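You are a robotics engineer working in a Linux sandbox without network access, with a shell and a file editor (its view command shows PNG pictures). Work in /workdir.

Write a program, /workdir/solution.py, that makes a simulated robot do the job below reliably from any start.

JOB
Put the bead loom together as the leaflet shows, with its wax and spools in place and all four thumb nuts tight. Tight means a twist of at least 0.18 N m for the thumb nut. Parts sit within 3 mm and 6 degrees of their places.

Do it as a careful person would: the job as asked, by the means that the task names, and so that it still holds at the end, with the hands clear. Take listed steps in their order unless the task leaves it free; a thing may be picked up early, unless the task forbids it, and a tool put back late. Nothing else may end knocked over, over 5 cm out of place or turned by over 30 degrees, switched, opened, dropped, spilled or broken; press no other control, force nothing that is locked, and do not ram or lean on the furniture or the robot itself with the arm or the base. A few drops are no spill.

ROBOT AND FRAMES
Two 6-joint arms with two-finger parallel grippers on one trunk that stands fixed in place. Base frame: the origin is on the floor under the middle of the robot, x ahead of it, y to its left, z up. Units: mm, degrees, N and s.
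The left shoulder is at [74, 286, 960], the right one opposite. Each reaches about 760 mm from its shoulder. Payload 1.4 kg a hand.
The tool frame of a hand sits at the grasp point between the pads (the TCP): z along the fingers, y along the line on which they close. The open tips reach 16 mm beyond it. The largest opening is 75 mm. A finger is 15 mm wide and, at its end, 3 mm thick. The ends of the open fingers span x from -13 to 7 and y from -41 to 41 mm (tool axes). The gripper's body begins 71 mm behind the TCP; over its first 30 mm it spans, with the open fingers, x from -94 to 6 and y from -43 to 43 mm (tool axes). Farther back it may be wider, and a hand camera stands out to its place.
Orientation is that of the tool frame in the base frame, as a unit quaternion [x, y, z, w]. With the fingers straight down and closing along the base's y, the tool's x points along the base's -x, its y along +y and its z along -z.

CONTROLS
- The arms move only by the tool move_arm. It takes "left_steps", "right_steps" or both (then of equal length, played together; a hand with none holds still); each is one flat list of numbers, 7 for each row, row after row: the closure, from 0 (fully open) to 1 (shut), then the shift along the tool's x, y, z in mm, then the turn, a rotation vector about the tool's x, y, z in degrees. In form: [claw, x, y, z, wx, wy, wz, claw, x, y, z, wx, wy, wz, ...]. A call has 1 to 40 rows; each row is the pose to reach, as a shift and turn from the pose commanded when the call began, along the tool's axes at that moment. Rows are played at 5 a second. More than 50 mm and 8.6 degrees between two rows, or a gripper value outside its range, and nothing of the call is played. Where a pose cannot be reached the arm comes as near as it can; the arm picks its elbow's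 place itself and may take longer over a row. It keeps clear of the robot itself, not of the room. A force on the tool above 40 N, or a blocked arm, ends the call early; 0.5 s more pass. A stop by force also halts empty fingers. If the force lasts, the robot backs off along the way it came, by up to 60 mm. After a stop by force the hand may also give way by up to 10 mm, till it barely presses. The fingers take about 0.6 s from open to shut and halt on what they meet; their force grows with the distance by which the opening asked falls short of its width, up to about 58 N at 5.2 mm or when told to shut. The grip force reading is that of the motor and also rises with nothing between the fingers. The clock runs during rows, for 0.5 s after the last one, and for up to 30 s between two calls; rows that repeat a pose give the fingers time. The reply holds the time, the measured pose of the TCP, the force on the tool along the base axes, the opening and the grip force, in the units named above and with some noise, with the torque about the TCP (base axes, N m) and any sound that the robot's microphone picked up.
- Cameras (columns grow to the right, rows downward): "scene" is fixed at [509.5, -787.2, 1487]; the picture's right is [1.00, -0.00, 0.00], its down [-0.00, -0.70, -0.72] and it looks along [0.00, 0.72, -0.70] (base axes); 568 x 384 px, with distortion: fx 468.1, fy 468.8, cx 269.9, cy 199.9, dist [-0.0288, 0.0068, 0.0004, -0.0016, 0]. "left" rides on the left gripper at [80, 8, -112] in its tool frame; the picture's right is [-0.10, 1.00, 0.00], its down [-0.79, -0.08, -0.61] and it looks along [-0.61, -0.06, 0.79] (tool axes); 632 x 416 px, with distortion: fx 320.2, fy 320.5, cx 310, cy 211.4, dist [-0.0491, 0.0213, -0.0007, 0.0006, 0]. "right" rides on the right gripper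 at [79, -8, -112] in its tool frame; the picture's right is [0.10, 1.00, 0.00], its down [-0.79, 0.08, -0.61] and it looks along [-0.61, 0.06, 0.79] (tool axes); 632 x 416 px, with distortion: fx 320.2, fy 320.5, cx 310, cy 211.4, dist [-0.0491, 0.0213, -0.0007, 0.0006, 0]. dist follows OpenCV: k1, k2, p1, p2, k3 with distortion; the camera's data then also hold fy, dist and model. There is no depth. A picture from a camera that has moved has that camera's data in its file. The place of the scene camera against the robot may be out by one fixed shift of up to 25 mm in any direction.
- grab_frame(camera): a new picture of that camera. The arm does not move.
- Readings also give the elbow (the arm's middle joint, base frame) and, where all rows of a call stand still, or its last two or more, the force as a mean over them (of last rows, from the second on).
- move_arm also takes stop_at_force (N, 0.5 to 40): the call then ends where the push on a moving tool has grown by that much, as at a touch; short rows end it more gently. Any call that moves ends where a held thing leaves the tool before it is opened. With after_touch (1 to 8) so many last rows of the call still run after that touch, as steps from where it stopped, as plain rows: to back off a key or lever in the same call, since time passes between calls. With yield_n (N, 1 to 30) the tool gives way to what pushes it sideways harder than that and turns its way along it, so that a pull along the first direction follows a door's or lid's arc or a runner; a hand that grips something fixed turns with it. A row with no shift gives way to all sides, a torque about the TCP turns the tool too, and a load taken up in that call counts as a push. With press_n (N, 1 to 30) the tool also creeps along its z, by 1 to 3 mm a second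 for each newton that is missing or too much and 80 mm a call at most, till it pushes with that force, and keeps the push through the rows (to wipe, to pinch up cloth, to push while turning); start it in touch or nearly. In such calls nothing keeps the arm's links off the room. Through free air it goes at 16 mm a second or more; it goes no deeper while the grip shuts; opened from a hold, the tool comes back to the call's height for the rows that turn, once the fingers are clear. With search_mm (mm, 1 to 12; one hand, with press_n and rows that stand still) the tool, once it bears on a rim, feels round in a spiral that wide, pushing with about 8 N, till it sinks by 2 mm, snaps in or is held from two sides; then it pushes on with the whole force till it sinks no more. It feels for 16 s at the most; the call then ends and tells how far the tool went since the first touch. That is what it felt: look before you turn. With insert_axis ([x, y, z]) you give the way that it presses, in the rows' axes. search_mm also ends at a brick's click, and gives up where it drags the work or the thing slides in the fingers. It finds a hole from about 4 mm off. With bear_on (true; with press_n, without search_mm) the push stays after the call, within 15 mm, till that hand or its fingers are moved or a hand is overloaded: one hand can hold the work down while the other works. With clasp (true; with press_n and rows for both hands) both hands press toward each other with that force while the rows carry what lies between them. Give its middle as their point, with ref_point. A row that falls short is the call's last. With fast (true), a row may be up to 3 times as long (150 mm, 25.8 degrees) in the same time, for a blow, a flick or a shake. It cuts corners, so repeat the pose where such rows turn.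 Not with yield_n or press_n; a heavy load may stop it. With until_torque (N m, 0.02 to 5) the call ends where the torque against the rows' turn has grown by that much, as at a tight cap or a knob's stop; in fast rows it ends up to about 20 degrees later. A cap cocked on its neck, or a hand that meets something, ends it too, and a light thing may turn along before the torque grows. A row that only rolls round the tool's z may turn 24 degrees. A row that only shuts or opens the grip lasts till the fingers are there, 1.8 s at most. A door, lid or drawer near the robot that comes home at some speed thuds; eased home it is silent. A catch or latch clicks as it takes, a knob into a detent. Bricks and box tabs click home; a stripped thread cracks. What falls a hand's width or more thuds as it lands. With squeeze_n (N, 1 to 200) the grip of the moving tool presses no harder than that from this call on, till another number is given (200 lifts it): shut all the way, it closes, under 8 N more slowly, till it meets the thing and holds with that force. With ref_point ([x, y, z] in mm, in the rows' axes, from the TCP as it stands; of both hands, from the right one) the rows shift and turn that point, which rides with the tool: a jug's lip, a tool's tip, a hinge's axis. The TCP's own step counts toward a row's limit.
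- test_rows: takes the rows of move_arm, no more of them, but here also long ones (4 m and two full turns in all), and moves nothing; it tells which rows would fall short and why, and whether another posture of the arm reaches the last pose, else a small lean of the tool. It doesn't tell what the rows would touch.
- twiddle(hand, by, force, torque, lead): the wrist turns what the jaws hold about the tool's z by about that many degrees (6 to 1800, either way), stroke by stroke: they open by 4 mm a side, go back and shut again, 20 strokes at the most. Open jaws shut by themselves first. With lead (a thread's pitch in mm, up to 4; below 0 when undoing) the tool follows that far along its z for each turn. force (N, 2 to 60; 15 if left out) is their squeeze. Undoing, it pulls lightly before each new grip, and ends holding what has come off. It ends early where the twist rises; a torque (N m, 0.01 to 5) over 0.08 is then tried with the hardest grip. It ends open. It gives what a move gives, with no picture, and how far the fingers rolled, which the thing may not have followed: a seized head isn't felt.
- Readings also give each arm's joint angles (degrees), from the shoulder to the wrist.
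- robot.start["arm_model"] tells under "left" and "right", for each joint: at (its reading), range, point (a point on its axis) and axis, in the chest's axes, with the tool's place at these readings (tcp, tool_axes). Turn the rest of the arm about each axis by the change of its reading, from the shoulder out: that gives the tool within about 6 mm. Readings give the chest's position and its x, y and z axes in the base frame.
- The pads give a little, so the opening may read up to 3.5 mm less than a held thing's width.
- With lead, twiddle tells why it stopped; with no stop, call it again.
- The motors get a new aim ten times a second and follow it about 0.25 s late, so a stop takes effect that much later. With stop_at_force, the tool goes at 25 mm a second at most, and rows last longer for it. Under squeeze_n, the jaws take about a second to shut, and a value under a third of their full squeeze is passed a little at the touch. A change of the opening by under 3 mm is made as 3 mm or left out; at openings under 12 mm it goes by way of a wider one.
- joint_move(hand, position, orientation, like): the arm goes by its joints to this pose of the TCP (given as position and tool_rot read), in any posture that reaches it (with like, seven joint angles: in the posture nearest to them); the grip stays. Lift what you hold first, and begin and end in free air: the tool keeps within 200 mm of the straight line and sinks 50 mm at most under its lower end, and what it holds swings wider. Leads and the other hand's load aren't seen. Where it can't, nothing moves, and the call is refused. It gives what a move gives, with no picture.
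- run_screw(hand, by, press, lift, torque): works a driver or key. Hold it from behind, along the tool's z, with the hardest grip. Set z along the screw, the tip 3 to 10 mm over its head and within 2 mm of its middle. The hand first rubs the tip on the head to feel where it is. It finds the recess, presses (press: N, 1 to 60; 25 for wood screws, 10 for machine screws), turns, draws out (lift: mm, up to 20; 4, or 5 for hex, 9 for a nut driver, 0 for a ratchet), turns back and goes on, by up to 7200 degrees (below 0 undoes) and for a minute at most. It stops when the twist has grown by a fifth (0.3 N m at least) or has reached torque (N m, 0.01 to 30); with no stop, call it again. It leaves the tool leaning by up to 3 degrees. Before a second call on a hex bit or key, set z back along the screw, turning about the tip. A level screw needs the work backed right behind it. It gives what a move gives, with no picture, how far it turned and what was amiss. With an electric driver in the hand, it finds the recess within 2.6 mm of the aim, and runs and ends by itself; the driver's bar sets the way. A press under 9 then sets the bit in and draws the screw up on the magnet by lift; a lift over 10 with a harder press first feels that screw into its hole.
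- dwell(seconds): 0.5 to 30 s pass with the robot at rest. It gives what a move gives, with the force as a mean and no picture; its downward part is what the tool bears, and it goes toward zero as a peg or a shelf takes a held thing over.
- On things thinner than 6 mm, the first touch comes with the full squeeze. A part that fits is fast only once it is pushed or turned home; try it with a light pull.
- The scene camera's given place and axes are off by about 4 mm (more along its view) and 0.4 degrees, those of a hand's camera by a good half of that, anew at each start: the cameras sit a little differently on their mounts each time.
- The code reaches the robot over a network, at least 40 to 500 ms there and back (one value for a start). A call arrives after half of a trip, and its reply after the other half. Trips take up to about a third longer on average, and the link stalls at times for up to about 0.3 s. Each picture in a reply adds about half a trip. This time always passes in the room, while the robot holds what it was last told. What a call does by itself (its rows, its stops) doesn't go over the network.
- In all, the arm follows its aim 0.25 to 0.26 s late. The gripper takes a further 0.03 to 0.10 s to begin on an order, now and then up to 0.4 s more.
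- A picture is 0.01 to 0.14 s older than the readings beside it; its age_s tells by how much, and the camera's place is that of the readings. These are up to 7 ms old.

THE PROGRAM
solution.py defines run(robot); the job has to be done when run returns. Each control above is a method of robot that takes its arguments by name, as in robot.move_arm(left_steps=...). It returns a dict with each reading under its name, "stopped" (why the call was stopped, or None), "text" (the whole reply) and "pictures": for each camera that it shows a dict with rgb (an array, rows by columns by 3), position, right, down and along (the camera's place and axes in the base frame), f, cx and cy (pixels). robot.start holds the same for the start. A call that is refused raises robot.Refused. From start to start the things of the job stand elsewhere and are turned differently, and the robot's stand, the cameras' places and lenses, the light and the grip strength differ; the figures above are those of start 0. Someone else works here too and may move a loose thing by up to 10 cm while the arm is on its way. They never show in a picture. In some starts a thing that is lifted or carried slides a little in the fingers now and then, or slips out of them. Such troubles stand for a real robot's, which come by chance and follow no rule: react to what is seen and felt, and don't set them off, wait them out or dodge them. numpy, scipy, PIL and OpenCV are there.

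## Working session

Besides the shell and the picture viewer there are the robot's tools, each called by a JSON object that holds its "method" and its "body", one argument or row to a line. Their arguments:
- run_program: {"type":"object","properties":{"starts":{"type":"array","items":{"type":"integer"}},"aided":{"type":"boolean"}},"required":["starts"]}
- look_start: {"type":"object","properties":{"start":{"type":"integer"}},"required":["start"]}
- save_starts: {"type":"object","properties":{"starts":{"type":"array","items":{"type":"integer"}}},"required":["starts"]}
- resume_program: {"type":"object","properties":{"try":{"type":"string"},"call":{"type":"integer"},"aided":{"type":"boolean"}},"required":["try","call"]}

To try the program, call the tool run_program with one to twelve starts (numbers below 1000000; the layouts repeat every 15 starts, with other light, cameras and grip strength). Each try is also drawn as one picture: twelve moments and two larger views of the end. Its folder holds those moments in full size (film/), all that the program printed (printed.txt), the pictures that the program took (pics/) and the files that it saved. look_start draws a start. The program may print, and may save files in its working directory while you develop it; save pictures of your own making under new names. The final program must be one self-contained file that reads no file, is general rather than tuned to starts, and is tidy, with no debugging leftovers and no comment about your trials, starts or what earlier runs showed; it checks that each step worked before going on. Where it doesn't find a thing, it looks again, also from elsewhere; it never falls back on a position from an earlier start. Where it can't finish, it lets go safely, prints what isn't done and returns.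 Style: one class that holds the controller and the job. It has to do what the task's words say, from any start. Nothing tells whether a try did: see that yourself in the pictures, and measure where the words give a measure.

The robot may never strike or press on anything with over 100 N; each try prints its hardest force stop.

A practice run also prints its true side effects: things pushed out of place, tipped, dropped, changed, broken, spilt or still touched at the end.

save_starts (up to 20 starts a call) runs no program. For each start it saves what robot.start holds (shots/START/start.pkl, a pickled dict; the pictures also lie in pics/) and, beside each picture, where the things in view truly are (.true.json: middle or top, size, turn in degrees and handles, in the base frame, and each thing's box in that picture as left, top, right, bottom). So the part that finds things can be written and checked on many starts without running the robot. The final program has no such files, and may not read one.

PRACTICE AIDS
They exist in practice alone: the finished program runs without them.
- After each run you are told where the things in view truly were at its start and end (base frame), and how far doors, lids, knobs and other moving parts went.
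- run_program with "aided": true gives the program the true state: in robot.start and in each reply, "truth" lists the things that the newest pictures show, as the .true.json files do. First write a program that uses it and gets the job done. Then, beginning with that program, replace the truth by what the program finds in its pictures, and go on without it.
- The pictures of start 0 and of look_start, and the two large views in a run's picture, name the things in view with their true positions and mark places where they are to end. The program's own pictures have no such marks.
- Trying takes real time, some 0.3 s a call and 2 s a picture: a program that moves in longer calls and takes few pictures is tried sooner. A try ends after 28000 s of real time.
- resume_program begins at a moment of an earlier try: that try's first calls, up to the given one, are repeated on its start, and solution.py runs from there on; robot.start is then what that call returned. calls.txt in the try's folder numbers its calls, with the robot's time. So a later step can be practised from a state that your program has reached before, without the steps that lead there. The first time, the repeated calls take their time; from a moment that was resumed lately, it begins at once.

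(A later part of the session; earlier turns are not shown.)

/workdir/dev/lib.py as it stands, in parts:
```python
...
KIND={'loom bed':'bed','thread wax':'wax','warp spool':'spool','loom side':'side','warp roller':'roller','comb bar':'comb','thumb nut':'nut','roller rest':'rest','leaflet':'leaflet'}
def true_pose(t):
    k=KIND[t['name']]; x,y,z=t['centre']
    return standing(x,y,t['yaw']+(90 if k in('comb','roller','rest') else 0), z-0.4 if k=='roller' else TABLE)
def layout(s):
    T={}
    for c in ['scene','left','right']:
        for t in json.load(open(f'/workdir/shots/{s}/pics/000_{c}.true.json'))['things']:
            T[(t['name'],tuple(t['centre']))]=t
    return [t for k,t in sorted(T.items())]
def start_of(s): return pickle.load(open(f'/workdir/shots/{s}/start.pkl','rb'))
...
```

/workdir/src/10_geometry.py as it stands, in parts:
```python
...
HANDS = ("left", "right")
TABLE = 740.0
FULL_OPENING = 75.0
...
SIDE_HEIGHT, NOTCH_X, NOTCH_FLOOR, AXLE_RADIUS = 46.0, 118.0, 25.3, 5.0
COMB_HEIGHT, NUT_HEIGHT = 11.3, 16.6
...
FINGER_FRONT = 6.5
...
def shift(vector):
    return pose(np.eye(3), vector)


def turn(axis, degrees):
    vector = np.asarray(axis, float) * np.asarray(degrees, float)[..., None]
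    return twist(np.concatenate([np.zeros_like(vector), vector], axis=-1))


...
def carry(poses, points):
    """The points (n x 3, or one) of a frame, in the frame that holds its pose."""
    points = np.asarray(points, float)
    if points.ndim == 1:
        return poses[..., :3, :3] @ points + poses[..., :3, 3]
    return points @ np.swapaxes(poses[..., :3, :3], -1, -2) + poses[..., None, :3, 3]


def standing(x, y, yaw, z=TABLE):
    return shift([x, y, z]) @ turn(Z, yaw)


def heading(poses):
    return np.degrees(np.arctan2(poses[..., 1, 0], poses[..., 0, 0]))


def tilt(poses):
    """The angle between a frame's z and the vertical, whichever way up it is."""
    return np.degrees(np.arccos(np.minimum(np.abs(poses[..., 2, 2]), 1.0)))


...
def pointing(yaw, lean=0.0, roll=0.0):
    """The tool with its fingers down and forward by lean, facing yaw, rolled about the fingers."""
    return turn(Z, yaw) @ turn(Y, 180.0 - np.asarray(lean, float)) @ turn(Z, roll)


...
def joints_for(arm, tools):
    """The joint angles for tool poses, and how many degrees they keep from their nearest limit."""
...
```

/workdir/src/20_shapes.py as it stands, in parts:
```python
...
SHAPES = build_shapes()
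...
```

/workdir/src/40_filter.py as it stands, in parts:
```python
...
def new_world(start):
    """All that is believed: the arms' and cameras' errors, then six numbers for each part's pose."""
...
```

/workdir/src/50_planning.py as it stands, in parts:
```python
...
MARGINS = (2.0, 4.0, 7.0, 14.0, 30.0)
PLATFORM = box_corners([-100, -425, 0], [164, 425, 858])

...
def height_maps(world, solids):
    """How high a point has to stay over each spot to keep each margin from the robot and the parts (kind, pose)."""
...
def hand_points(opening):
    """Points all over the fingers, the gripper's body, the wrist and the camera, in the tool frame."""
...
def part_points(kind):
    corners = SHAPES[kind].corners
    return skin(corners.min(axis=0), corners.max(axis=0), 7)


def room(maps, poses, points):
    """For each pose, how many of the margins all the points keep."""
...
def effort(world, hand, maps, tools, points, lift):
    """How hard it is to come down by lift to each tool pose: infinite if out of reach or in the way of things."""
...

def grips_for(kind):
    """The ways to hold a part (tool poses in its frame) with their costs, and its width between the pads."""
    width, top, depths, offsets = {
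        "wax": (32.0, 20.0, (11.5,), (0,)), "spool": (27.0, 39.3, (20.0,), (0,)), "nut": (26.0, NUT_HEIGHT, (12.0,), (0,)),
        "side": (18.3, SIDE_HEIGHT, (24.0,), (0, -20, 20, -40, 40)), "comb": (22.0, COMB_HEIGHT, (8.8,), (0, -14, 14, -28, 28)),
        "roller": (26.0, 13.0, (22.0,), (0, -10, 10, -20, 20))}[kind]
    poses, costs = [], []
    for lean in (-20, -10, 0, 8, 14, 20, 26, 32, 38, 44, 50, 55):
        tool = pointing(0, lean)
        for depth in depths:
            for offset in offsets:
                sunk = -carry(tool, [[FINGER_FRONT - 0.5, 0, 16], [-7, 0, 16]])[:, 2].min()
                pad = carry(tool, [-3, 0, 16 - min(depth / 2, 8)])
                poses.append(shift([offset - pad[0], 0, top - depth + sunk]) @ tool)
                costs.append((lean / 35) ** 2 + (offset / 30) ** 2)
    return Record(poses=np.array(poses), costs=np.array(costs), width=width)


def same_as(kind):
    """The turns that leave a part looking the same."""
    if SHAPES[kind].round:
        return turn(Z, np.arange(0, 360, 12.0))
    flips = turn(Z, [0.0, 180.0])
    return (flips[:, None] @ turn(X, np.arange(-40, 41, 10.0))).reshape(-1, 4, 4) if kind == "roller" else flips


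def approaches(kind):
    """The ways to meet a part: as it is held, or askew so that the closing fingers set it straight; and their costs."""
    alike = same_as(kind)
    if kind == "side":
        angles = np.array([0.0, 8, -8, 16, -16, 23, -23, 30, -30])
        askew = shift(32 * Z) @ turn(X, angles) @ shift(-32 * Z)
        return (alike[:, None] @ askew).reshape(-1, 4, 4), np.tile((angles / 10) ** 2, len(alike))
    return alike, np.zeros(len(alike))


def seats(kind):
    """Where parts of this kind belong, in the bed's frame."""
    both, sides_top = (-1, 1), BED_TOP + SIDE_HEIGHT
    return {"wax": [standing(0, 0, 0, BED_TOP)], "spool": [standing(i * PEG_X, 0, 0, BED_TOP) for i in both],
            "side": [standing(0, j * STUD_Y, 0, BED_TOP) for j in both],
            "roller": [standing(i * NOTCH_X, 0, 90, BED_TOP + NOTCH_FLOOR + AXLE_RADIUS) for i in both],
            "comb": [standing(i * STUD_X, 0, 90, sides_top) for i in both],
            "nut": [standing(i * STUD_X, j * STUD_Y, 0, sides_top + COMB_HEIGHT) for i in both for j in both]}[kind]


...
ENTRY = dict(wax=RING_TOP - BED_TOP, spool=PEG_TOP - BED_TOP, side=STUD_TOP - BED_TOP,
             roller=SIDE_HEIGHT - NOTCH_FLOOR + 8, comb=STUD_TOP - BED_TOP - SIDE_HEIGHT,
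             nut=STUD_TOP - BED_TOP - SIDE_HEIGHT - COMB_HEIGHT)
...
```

```bash
cd /workdir && cat dev/p1.py && python3 - <<'EOF'
import re
s=open('/workdir/src/50_planning.py').read()
a=s.index('def grips_for'); b=s.index('def seats(kind)')
new='''def grips_for(kind):
    """The ways to hold a part: tool poses in its frame, the points between the pads, costs, and its width there."""
    width, top, depth, offsets = {
        "wax": (32.0, 20.0, 11.5, {0: 0}), "spool": (27.0, 39.3, 20.0, {0: 0}), "nut": (26.0, NUT_HEIGHT, 11.0, {0: 0}),
        "side": (18.3, SIDE_HEIGHT, 24.0, {0: 1, 22: 0, -22: 0.2, 45: 2, -45: 2}),
        "comb": (22.0, COMB_HEIGHT, 8.8, {0: 0, 14: 0.2, -14: 0.2, 28: 1, -28: 1}),
        "roller": (26.0, 13.0, 22.0, {0: 0, 10: 0.1, -10: 0.1, 20: 0.5, -20: 0.5})}[kind]
    poses, pads, costs = [], [], []
    for lean in (-20, -10, 0, 8, 14, 20, 26, 32, 38, 44, 50, 55):
        for offset, cost in offsets.items():
            pads.append([offset, 0, top - depth / 2])
            poses.append(shift([offset, 0, top - depth]) @ fingertips(lean, min(depth / 2, 8)))
            costs.append((lean / 35) ** 2 + cost)
    return Record(poses=np.array(poses), pads=np.array(pads), costs=np.array(costs), width=width)


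def fingertips(lean, bite):
    """The leaning tool with its lowest point at height zero, and its pads over the origin that far from their tips."""
    tool = pointing(0, lean)
    sunk = carry(tool, [[FINGER_FRONT - 0.5, 0, 16], [-7, 0, 16]])[:, 2].min()
    return shift([-carry(tool, [-3, 0, 16 - bite])[0], 0, -sunk]) @ tool


def same_as(kind):
    """The turns that leave a part looking the same."""
    if SHAPES[kind].round:
        return turn(Z, np.arange(0, 360, 12.0))
    flips = turn(Z, [0.0, 180.0])
    return (flips[:, None] @ turn(X, np.arange(-40, 41, 10.0))).reshape(-1, 4, 4) if kind == "roller" else flips


def approaches(kind, width):
    """The ways to meet a part, as (turn, opening, cost): squarely, or askew so that the closing fingers set it straight."""
    ways = [(np.eye(4), width + 18, 0.0)]
    for sign in (-1, 1):
        if kind == "side":
            ways += [(turn(X, sign * angle), width + 18 + angle / 2, (angle / 11) ** 2) for angle in (8, 16, 23, 30)]
        if kind == "comb":
            ways += [(turn(Z, sign * angle), min(width + 18 + 0.8 * angle, FULL_OPENING), angle / 8) for angle in (15, 30, 42, 52)]
    return ways


def taking(world, hand, kind, at, maps, maps_without):
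    """For each grip on a part at this pose: the least cost to take it so, the tool's pose in its frame, the opening."""
    grips, alike = grips_for(kind), same_as(kind)[:, None]
    costs, tools, openings = [], [], []
    for askew, opening, cost in approaches(kind, grips.width):
        swung = alike @ shift(grips.pads) @ askew @ shift(-grips.pads)
        efforts = effort(world, hand, maps, at @ swung @ grips.poses, hand_points(opening), 25) + cost
        if cost:
            free = room(maps_without, (shift(6 * Z) @ at @ swung).reshape(-1, 4, 4), part_points(kind)).reshape(efforts.shape)
            efforts += np.array([8, 3, 1, 0, 0, 0])[free]
        costs += list(efforts)
        tools += list(swung @ grips.poses)
        openings += [opening] * len(alike)
    best, each = np.argmin(costs, axis=0), np.arange(len(grips.poses))
    return Record(costs=np.array(costs)[best, each] + grips.costs, tools=np.array(tools)[best, each], openings=np.array(openings)[best])


def putting(world, hand, kind, at, maps, lift):
    """For each grip: the least cost to set a part down at this pose, and the tool's pose in that frame."""
    grips = grips_for(kind)
    tools = same_as(kind)[:, None] @ grips.poses
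    efforts = effort(world, hand, maps, at @ tools, hand_points(grips.width + 7), lift)
    return Record(costs=efforts.min(axis=0), tools=tools[efforts.argmin(axis=0), np.arange(len(grips.poses))])


def strokes_for(world, maps, seat):
    """The hand and the longest clockwise run of tool poses, relative to a nut on this seat, with which to turn it."""
    angles, best = -np.arange(0, 720, STROKE_STEP), Record(worth=0, hand=None, tools=[])
    for hand in HANDS:
        for lean in (0, 10, 20, 28, 36, 44):
            tools = turn(Z, angles) @ shift((NUT_HEIGHT - 8.5) * Z) @ fingertips(lean, 4)
            fine = np.tile(effort(world, hand, maps, seat @ tools[:len(angles) // 2], hand_points(NUT_OPENING), 8) < 6.1, 2)
            for first in np.flatnonzero(fine[1:] & ~fine[:-1]) + 1:
                run = tools[first:first + np.argmin(np.append(fine[first:], False))]
                if len(run) * (1 - lean / 100) > best.worth:
                    best = Record(worth=len(run) * (1 - lean / 100), hand=hand, tools=run)
    return best


'''
s=s[:a]+new+s[b:]
s=s.replace('PLATFORM = box_corners','STROKE_STEP, NUT_OPENING = 4.0, 37.0\nPLATFORM = box_corners')
open('/workdir/src/50_planning.py','w').write(s)
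EOF
cat > dev/p2.py <<'EOF'
from lib import *
import itertools
def scene(s):
    w=new_world(start_of(s)); T=layout(s)
    L=[[KIND[t['name']],true_pose(t)] for t in T if t['name'] in KIND and t['name']!='leaflet']
    import os
    return w,L,T
for s in map(int,sys.argv[1:]) if len(sys.argv)>1 else range(15):
    w,L,T=scene(s); t0=time.time()
    lf=[t for t in T if t['name']=='leaflet']
    if lf:
        t=lf[0]; P=standing(*t['centre'][:2],t['yaw'])@shift([0,-67,0]); L.append(['leaflet',P])
    bed=[P for k,P in L if k=='bed'][0]; print('== layout',s,'leaflet',bool(lf))
    for kind in ENTRY:
        parts=[e for e in L if e[0]==kind]; free=[bed@x for x in seats(kind)]; G=grips_for(kind); out=[]
        while parts:
            maps=height_maps(w,L)
            put={(h,j):putting(w,h,kind,x,maps,ENTRY[kind]+8) for h in HANDS for j,x in enumerate(free)}
            take={}
            for i,e in enumerate(parts):
                mw=height_maps(w,[o for o in L if o is not e])
                for h in HANDS: take[h,i]=taking(w,h,kind,e[1],maps,mw)
            D=np.array([[[(take[h,i].costs+put[h,j].costs).min() for h in HANDS] for j in range(len(free))] for i in range(len(parts))])
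            C=np.minimum(D.min(2),40)
            perm=min(itertools.permutations(range(len(free)),len(parts)),key=lambda p:sum(C[i,j] for i,j in enumerate(p)))
            i,j=min(enumerate(perm),key=lambda ij:C[ij]); h=HANDS[D[i,j].argmin()]; g=(take[h,i].costs+put[h,j].costs).argmin()
            if C[i,j]<40:
                U=take[h,i].tools[g]; y=U[:3,1]
                out.append(f'{h[0]} c{C[i,j]:.1f} l{tilt(G.poses[g]):.0f} o{G.pads[g][0]:.0f}'+(f' k{np.degrees(np.arcsin(y[2])):.0f} y{np.degrees(np.arcsin(y[0])):.0f}' if kind in('side','comb') else ''))
            else: out.append(f'RELAY take {[round(take[h,i].costs.min(),1) for h in HANDS]} put {[round(put[h,j].costs.min(),1) for h in HANDS]} at {parts[i][1][:2,3]}')
            if kind=='nut':
                st=strokes_for(w,maps,free[j]); out[-1]+=f' [{st.hand} {len(st.tools)*4} l{tilt(st.tools[0]) if st.hand else 0:.0f}]'
            parts.pop(i)[1]=free.pop(j)
        print('  ',kind,' | '.join(out))
    print('   t',round(time.time()-t0,1))
EOF
cd dev && python3 p2.py
```

```text
from lib import *
LEAF={}
def true_world(s):
    st=start_of(s); w=new_world(st)
    v=prepare(w,st['pictures']['scene'],'scene'); discover(w,v,['leaflet']); leaf=w.parts[1]; L=where(w,leaf) if leaf.known else None
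    w=new_world(st); used=set()
    for t in layout(s):
        k=KIND[t['name']]
        if k=='leaflet': continue
        p=[p for p in w.parts if p.kind==k and not p.known][0]; set_part(w,p,None,true_pose(t),on_table(1,1))
    if L is not None: set_part(w,w.parts[1],None,L,on_table(1,1))
    return w
if __name__=='__main__':
  for s in range(15):
    w=true_world(s); bed=w.parts[0].base; t0=time.time(); print('L',s,'bed',bed[:2,3],heading(bed).round(),'leaf',w.parts[1].known)
    for kind in ['wax','spool','side','roller','comb','nut']:
        maps=height_maps(w,[(p.kind,where(w,p)) for p in w.parts if p.known]); G=grips_for(kind); S=same_as(kind)
        parts=[p for p in w.parts if p.kind==kind and p.known]
        SP=S; pen=np.zeros(len(S))
        if kind=='side':
            ks=np.array([0,8,-8,16,-16,24,-24.]); SP=(S[:,None]@shift(30*Z)@turn(X,ks)@shift(-30*Z)).reshape(-1,4,4); pen=np.tile((ks/12)**2,2)
        pick={(i,h):(effort(w,h,maps,where(w,p)@SP[:,None]@G.poses,hand_points(G.width+16),25)+pen[:,None]).min(0) for i,p in enumerate(parts) for h in HANDS}
        put={(j,h):effort(w,h,maps,bed@seat@S[:,None]@G.poses,hand_points(G.width+7),ENTRY[kind]+8).min(0) for j,seat in enumerate(seats(kind)) for h in HANDS}
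        f=lambda x:'  - ' if not np.isfinite(x) else '%4.1f'%x
        print('   %-6s'%kind,'pick',' '.join(f((pick[i,'left']+G.costs).min())+'/'+f((pick[i,'right']+G.costs).min()) for i in range(len(parts))),' put',' '.join(f((put[j,'left']+G.costs).min())+'/'+f((put[j,'right']+G.costs).min()) for j in range(len(seats(kind)))),
              ' direct',' | '.join(' '.join(f(min((pick[i,h]+put[j,h]+G.costs).min() for h in HANDS)) for j in range(len(seats(kind)))) for i in range(len(parts))))
        for p,seat in zip(parts,seats(kind)): set_part(w,p,w.parts[0],seat,on_table(1,1))
== layout 0 leaflet False
   wax r c1.1 l14 o0
   spool r c1.7 l20 o0 | r c1.9 l26 o0
   side l c1.4 l14 o-22 k0 y-0 | l c1.5 l20 o-22 k0 y0
   roller l c0.9 l0 o-10 | r c2.3 l0 o-20
   comb RELAY take [np.float64(inf), np.float64(inf)] put [np.float64(0.6), np.float64(0.5)] at [671. -89.] | RELAY take [np.float64(inf), np.float64(inf)] put [np.float64(inf), np.float64(0.5)] at [ 729. -364.]
   nut r c1.1 l8 o0 [left 244 l0] | l c1.1 l0 o0 [left 240 l0] | r c1.2 l8 o0 [right 240 l0] | r c5.0 l55 o0 [right 144 l28]
   t 4.7
== layout 1 leaflet False
   wax l c1.4 l20 o0
   spool l c1.0 l0 o0 | l c1.6 l20 o0
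   side l c3.9 l10 o22 k-16 y0 | r c6.0 l50 o-22 k-16 y0
   roller l c0.8 l8 o0 | l c0.9 l14 o0
   comb l c1.3 l8 o0 k0 y0 | r c4.5 l50 o0 k0 y-0
   nut l c1.0 l0 o0 [left 240 l0] | l c1.0 l0 o0 [left 240 l0] | l c1.2 l8 o0 [left 236 l0] | l c1.3 l14 o0 [left 236 l0]
   t 4.6
== layout 2 leaflet False
   wax r c2.2 l32 o0
   spool r c1.5 l20 o0 | r c2.6 l38 o0
   side l c1.5 l20 o-22 k0 y-0 | l c2.7 l38 o-22 k0 y0
   roller l c0.9 l8 o0 | r c1.4 l20 o0
   comb r c2.9 l38 o-14 k0 y0 | r c7.2 l50 o0 k0 y30
   nut l c1.2 l0 o0 [left 240 l0] | r c1.3 l8 o0 [left 244 l0] | r c1.5 l14 o0 [right 240 l0] | r c2.2 l32 o0 [right 136 l36]
   t 4.4
== layout 3 leaflet True
   wax r c1.2 l20 o0
   spool l c1.4 l14 o0 | r c3.4 l50 o0
   side l c1.2 l14 o-22 k0 y-0 | l c3.5 l50 o-22 k0 y0
   roller l c1.3 l10 o-10 | l c2.3 l8 o-10
   comb r c1.9 l26 o0 k0 y0 | r c2.4 l32 o0 k0 y0
   nut l c1.1 l0 o0 [left 244 l0] | l c1.1 l0 o0 [left 240 l0] | r c1.3 l14 o0 [right 228 l10] | r c2.0 l32 o0 [right 116 l36]
   t 4.8
== layout 4 leaflet False
   wax r c1.2 l14 o0
   spool r c1.2 l0 o0 | r c1.8 l26 o0
   side l c1.0 l14 o22 k0 y-0 | l c3.6 l50 o-22 k0 y0
   roller l c0.9 l0 o-10 | l c1.3 l8 o-10
   comb r c3.8 l44 o14 k0 y0 | r c7.6 l44 o28 k0 y30
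   nut r c1.1 l8 o0 [right 240 l0] | r c1.1 l8 o0 [left 244 l0] | l c1.2 l0 o0 [left 240 l0] | r c2.5 l38 o0 [right 232 l10]
   t 4.7
== layout 5 leaflet False
   wax r c1.9 l26 o0
   spool r c1.0 l0 o0 | r c1.6 l20 o0
   side r c2.0 l32 o-22 k0 y0 | r c4.8 l20 o22 k16 y0
   roller l c1.0 l14 o0 | r c2.2 l32 o0
   comb r c1.1 l8 o0 k0 y-0 | r c1.5 l14 o0 k0 y0
   nut r c1.0 l0 o0 [right 240 l0] | r c1.2 l8 o0 [right 240 l0] | r c1.2 l0 o0 [right 240 l0] | r c1.6 l20 o0 [right 156 l28]
   t 4.6
== layout 6 leaflet False
   wax l c0.7 l0 o0
   spool l c1.1 l0 o0 | r c1.9 l26 o0
   side l c3.7 l8 o22 k16 y0 | r c5.3 l55 o-22 k-8 y-0
   roller l c0.9 l8 o0 | l c1.1 l20 o0
   comb r c2.1 l26 o0 k0 y0 | l c5.0 l38 o14 k0 y15
   nut l c1.0 l0 o0 [left 240 l0] | l c1.3 l14 o0 [left 236 l0] | r c1.5 l20 o0 [left 240 l0] | l c1.5 l20 o0 [left 216 l10]
   t 4.7
== layout 7 leaflet False
   wax r c1.1 l20 o0
   spool r c1.2 l0 o0 | l c1.4 l0 o0
   side r c3.3 l32 o-22 k-8 y0 | l c4.3 l20 o-22 k-16 y-0
   roller l c0.7 l8 o0 | l c1.2 l20 o0
   comb r c1.5 l20 o0 k0 y0 | r c2.4 l32 o0 k0 y-0
   nut l c1.0 l0 o0 [left 244 l0] | r c1.1 l8 o0 [right 240 l0] | l c1.4 l14 o0 [left 240 l0] | r c2.7 l38 o0 [right 156 l28]
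   t 4.6
== layout 8 leaflet False
   wax l c1.0 l0 o0
   spool l c1.3 l0 o0 | r c1.8 l26 o0
   side l c4.3 l8 o22 k16 y0 | l c5.2 l55 o-22 k8 y0
   roller l c0.8 l8 o0 | l c1.0 l20 o0
   comb r c1.9 l26 o0 k0 y0 | l c2.2 l32 o0 k0 y-0
   nut l c1.1 l0 o0 [left 240 l0] | l c1.3 l0 o0 [left 240 l0] | l c1.4 l20 o0 [left 236 l0] | l c1.5 l20 o0 [left 220 l10]
   t 4.7
== layout 9 leaflet False
   wax l c0.9 l0 o0
   spool l c1.0 l0 o0 | l c1.2 l0 o0
   side l c1.5 l8 o22 k-8 y-0 | l c2.8 l32 o-22 k8 y0
   roller l c0.7 l8 o0 | l c0.8 l8 o0
   comb r c1.8 l26 o0 k0 y0 | l c5.9 l50 o-14 k0 y15
   nut l c1.0 l0 o0 [left 244 l0] | l c1.1 l8 o0 [left 240 l0] | l c1.2 l0 o0 [left 240 l0] | l c1.6 l20 o0 [left 240 l0]
   t 4.9
== layout 10 leaflet False
   wax r c1.1 l14 o0
   spool r c1.4 l10 o0 | r c1.5 l10 o0
   side l c0.9 l14 o22 k0 y0 | l c2.0 l32 o-22 k0 y-0
   roller l c1.9 l0 o0 | l c2.2 l8 o-10
   comb r c1.8 l26 o0 k0 y0 | l c10.3 l44 o-28 k0 y15
   nut l c1.0 l0 o0 [left 244 l0] | r c1.2 l8 o0 [right 236 l0] | l c1.3 l0 o0 [left 244 l0] | r c2.0 l26 o0 [left 152 l28]
   t 4.9
== layout 11 leaflet False
   wax r c0.8 l0 o0
   spool r c1.1 l0 o0 | r c1.1 l20 o0
   side r c1.1 l8 o22 k0 y-0 | l c1.8 l20 o-22 k0 y0
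   roller l c0.7 l8 o0 | l c1.2 l20 o0
   comb r c1.1 l8 o0 k0 y0 | r c4.9 l38 o0 k0 y-15
   nut r c1.0 l0 o0 [right 240 l0] | r c1.2 l8 o0 [right 240 l0] | r c1.2 l0 o0 [left 244 l0] | l c1.4 l14 o0 [left 240 l0]
   t 5.1
== layout 12 leaflet False
   wax l c0.8 l0 o0
   spool r c1.3 l10 o0 | l c2.0 l26 o0
   side r c2.8 l32 o-22 k-8 y-0 | l c3.9 l14 o-22 k-16 y0
   roller l c0.8 l8 o0 | l c1.1 l20 o0
   comb r c1.4 l14 o0 k0 y-0 | r c3.3 l44 o-14 k0 y0
   nut l c1.0 l0 o0 [left 240 l0] | r c1.2 l8 o0 [right 240 l0] | r c1.6 l20 o0 [right 156 l28] | l c1.6 l20 o0 [left 236 l0]
   t 4.9
== layout 13 leaflet False
   wax r c0.6 l0 o0
   spool r c1.0 l0 o0 | r c1.0 l0 o0
   side r c0.9 l8 o22 k0 y0 | r c2.0 l20 o22 k0 y-0
   roller l c0.7 l8 o0 | r c0.8 l8 o0
   comb r c1.0 l8 o0 k0 y-0 | r c1.4 l14 o0 k0 y0
   nut r c1.1 l0 o0 [right 240 l0] | r c1.1 l0 o0 [right 244 l0] | r c1.2 l0 o0 [right 240 l0] | r c4.9 l0 o0 [right 244 l0]
   t 5.0
== layout 14 leaflet False
   wax r c1.4 l20 o0
   spool r c1.4 l10 o0 | r c1.9 l26 o0
   side r c4.2 l26 o-22 k-16 y-0 | l c6.2 l14 o-22 k-23 y-0
   roller l c0.8 l8 o0 | l c1.1 l20 o0
   comb r c1.5 l20 o0 k0 y0 | r c2.9 l32 o-14 k0 y-0
   nut l c1.1 l0 o0 [left 240 l0] | l c1.2 l8 o0 [left 240 l0] | r c1.2 l8 o0 [right 236 l0] | l c3.2 l44 o0 [left 132 l28]
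   t 4.5
```

```bash
cd /workdir/dev && cat > r1.py <<'EOF'
from lib import *
w=new_world(start_of(0)); A=w.arms['right']; print(A.base,A.plane)
for t in layout(0):
    if t['name']=='comb bar':
        P=true_pose(t); d=P[:2,3]-A.base[:2]; print(t['centre'],'axis',heading(P),'r',np.linalg.norm(d),'radial',np.degrees(np.arctan2(d[1],d[0])))
maps=height_maps(w,[])
r=np.arange(400,760,2.)
def reach(R,op=40):
    low=carry(R,hand_points(op))[:,2].min(); tip=carry(R,hand_points(op)[hand_points(op)[:,2]>15])[:,2].min()
    tools=shift(A.base*[1,1,0]+r[:,None]*X+(TABLE+3-tip)*Z)@R
    s=joints_for(A,tools)[1]
    return (r[s>2].max() if (s>2).any() else 0, r[s>-4.5].max() if (s>-4.5).any() else 0, round(low-tip))
for lean in (30,38,44,50,55):
    print('lean',lean,[(psi,reach(pointing(psi,lean))) for psi in (0,20,40,60)])
for k in (30,40,50,60,70):
    print('kappa',k,[(roll,reach(pointing(0,k,roll),10)) for roll in (30,60,90,112)])
EOF
python3 r1.py | sed 's/np.float64//g'
```

```text
[  60.  -300.1  919.2] [(19.96121035918333+40.89999999999998j), (65.65584394596156+300.89999999999986j), (317.87451889082024+304.0999999999999j), (318.1244419464073+230.17400334229524j)]
[671.0, -89.0, 749.0] axis -42.0 r 646.4396414206047 radial 19.059989279846032
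[729.0, -364.0, 749.0] axis -89.00000000000001 r 672.0447976139686 radial -5.4560939472675765
lean 30 [(0, ((612.0), (616.0), 0)), (20, ((608.0), (612.0), 0)), (40, ((592.0), (596.0), 0)), (60, ((570.0), (574.0), 0))]
lean 38 [(0, ((644.0), (648.0), 0)), (20, ((638.0), (642.0), 0)), (40, ((618.0), (620.0), 0)), (60, ((584.0), (588.0), 0))]
lean 44 [(0, ((666.0), (670.0), 0)), (20, ((658.0), (662.0), 0)), (40, ((634.0), (638.0), 0)), (60, ((594.0), (598.0), 0))]
lean 50 [(0, ((686.0), (690.0), 0)), (20, ((678.0), (682.0), 0)), (40, ((650.0), (654.0), 0)), (60, ((604.0), (608.0), 0))]
lean 55 [(0, ((702.0), (706.0), -2)), (20, ((692.0), (696.0), -2)), (40, ((664.0), (668.0), -2)), (60, ((612.0), (616.0), -2))]
kappa 30 [(30, ((618.0), (622.0), 0)), (60, ((630.0), (634.0), 0)), (90, ((650.0), (654.0), 0)), (112, ((664.0), (668.0), 0))]
kappa 40 [(30, ((656.0), (660.0), 0)), (60, ((668.0), (672.0), 0)), (90, ((684.0), (688.0), 0)), (112, ((696.0), (700.0), 0))]
kappa 50 [(30, ((690.0), (694.0), 0)), (60, ((700.0), (704.0), 0)), (90, ((712.0), (716.0), 0)), (112, ((722.0), (726.0), 0))]
kappa 60 [(30, ((718.0), (722.0), -10)), (60, ((724.0), (728.0), 0)), (90, ((732.0), (736.0), 0)), (112, ((738.0), (742.0), -13))]
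kappa 70 [(30, ((736.0), (740.0), -35)), (60, ((738.0), (742.0), -9)), (90, ((740.0), (744.0), -4)), (112, ((744.0), (748.0), -31))]
```

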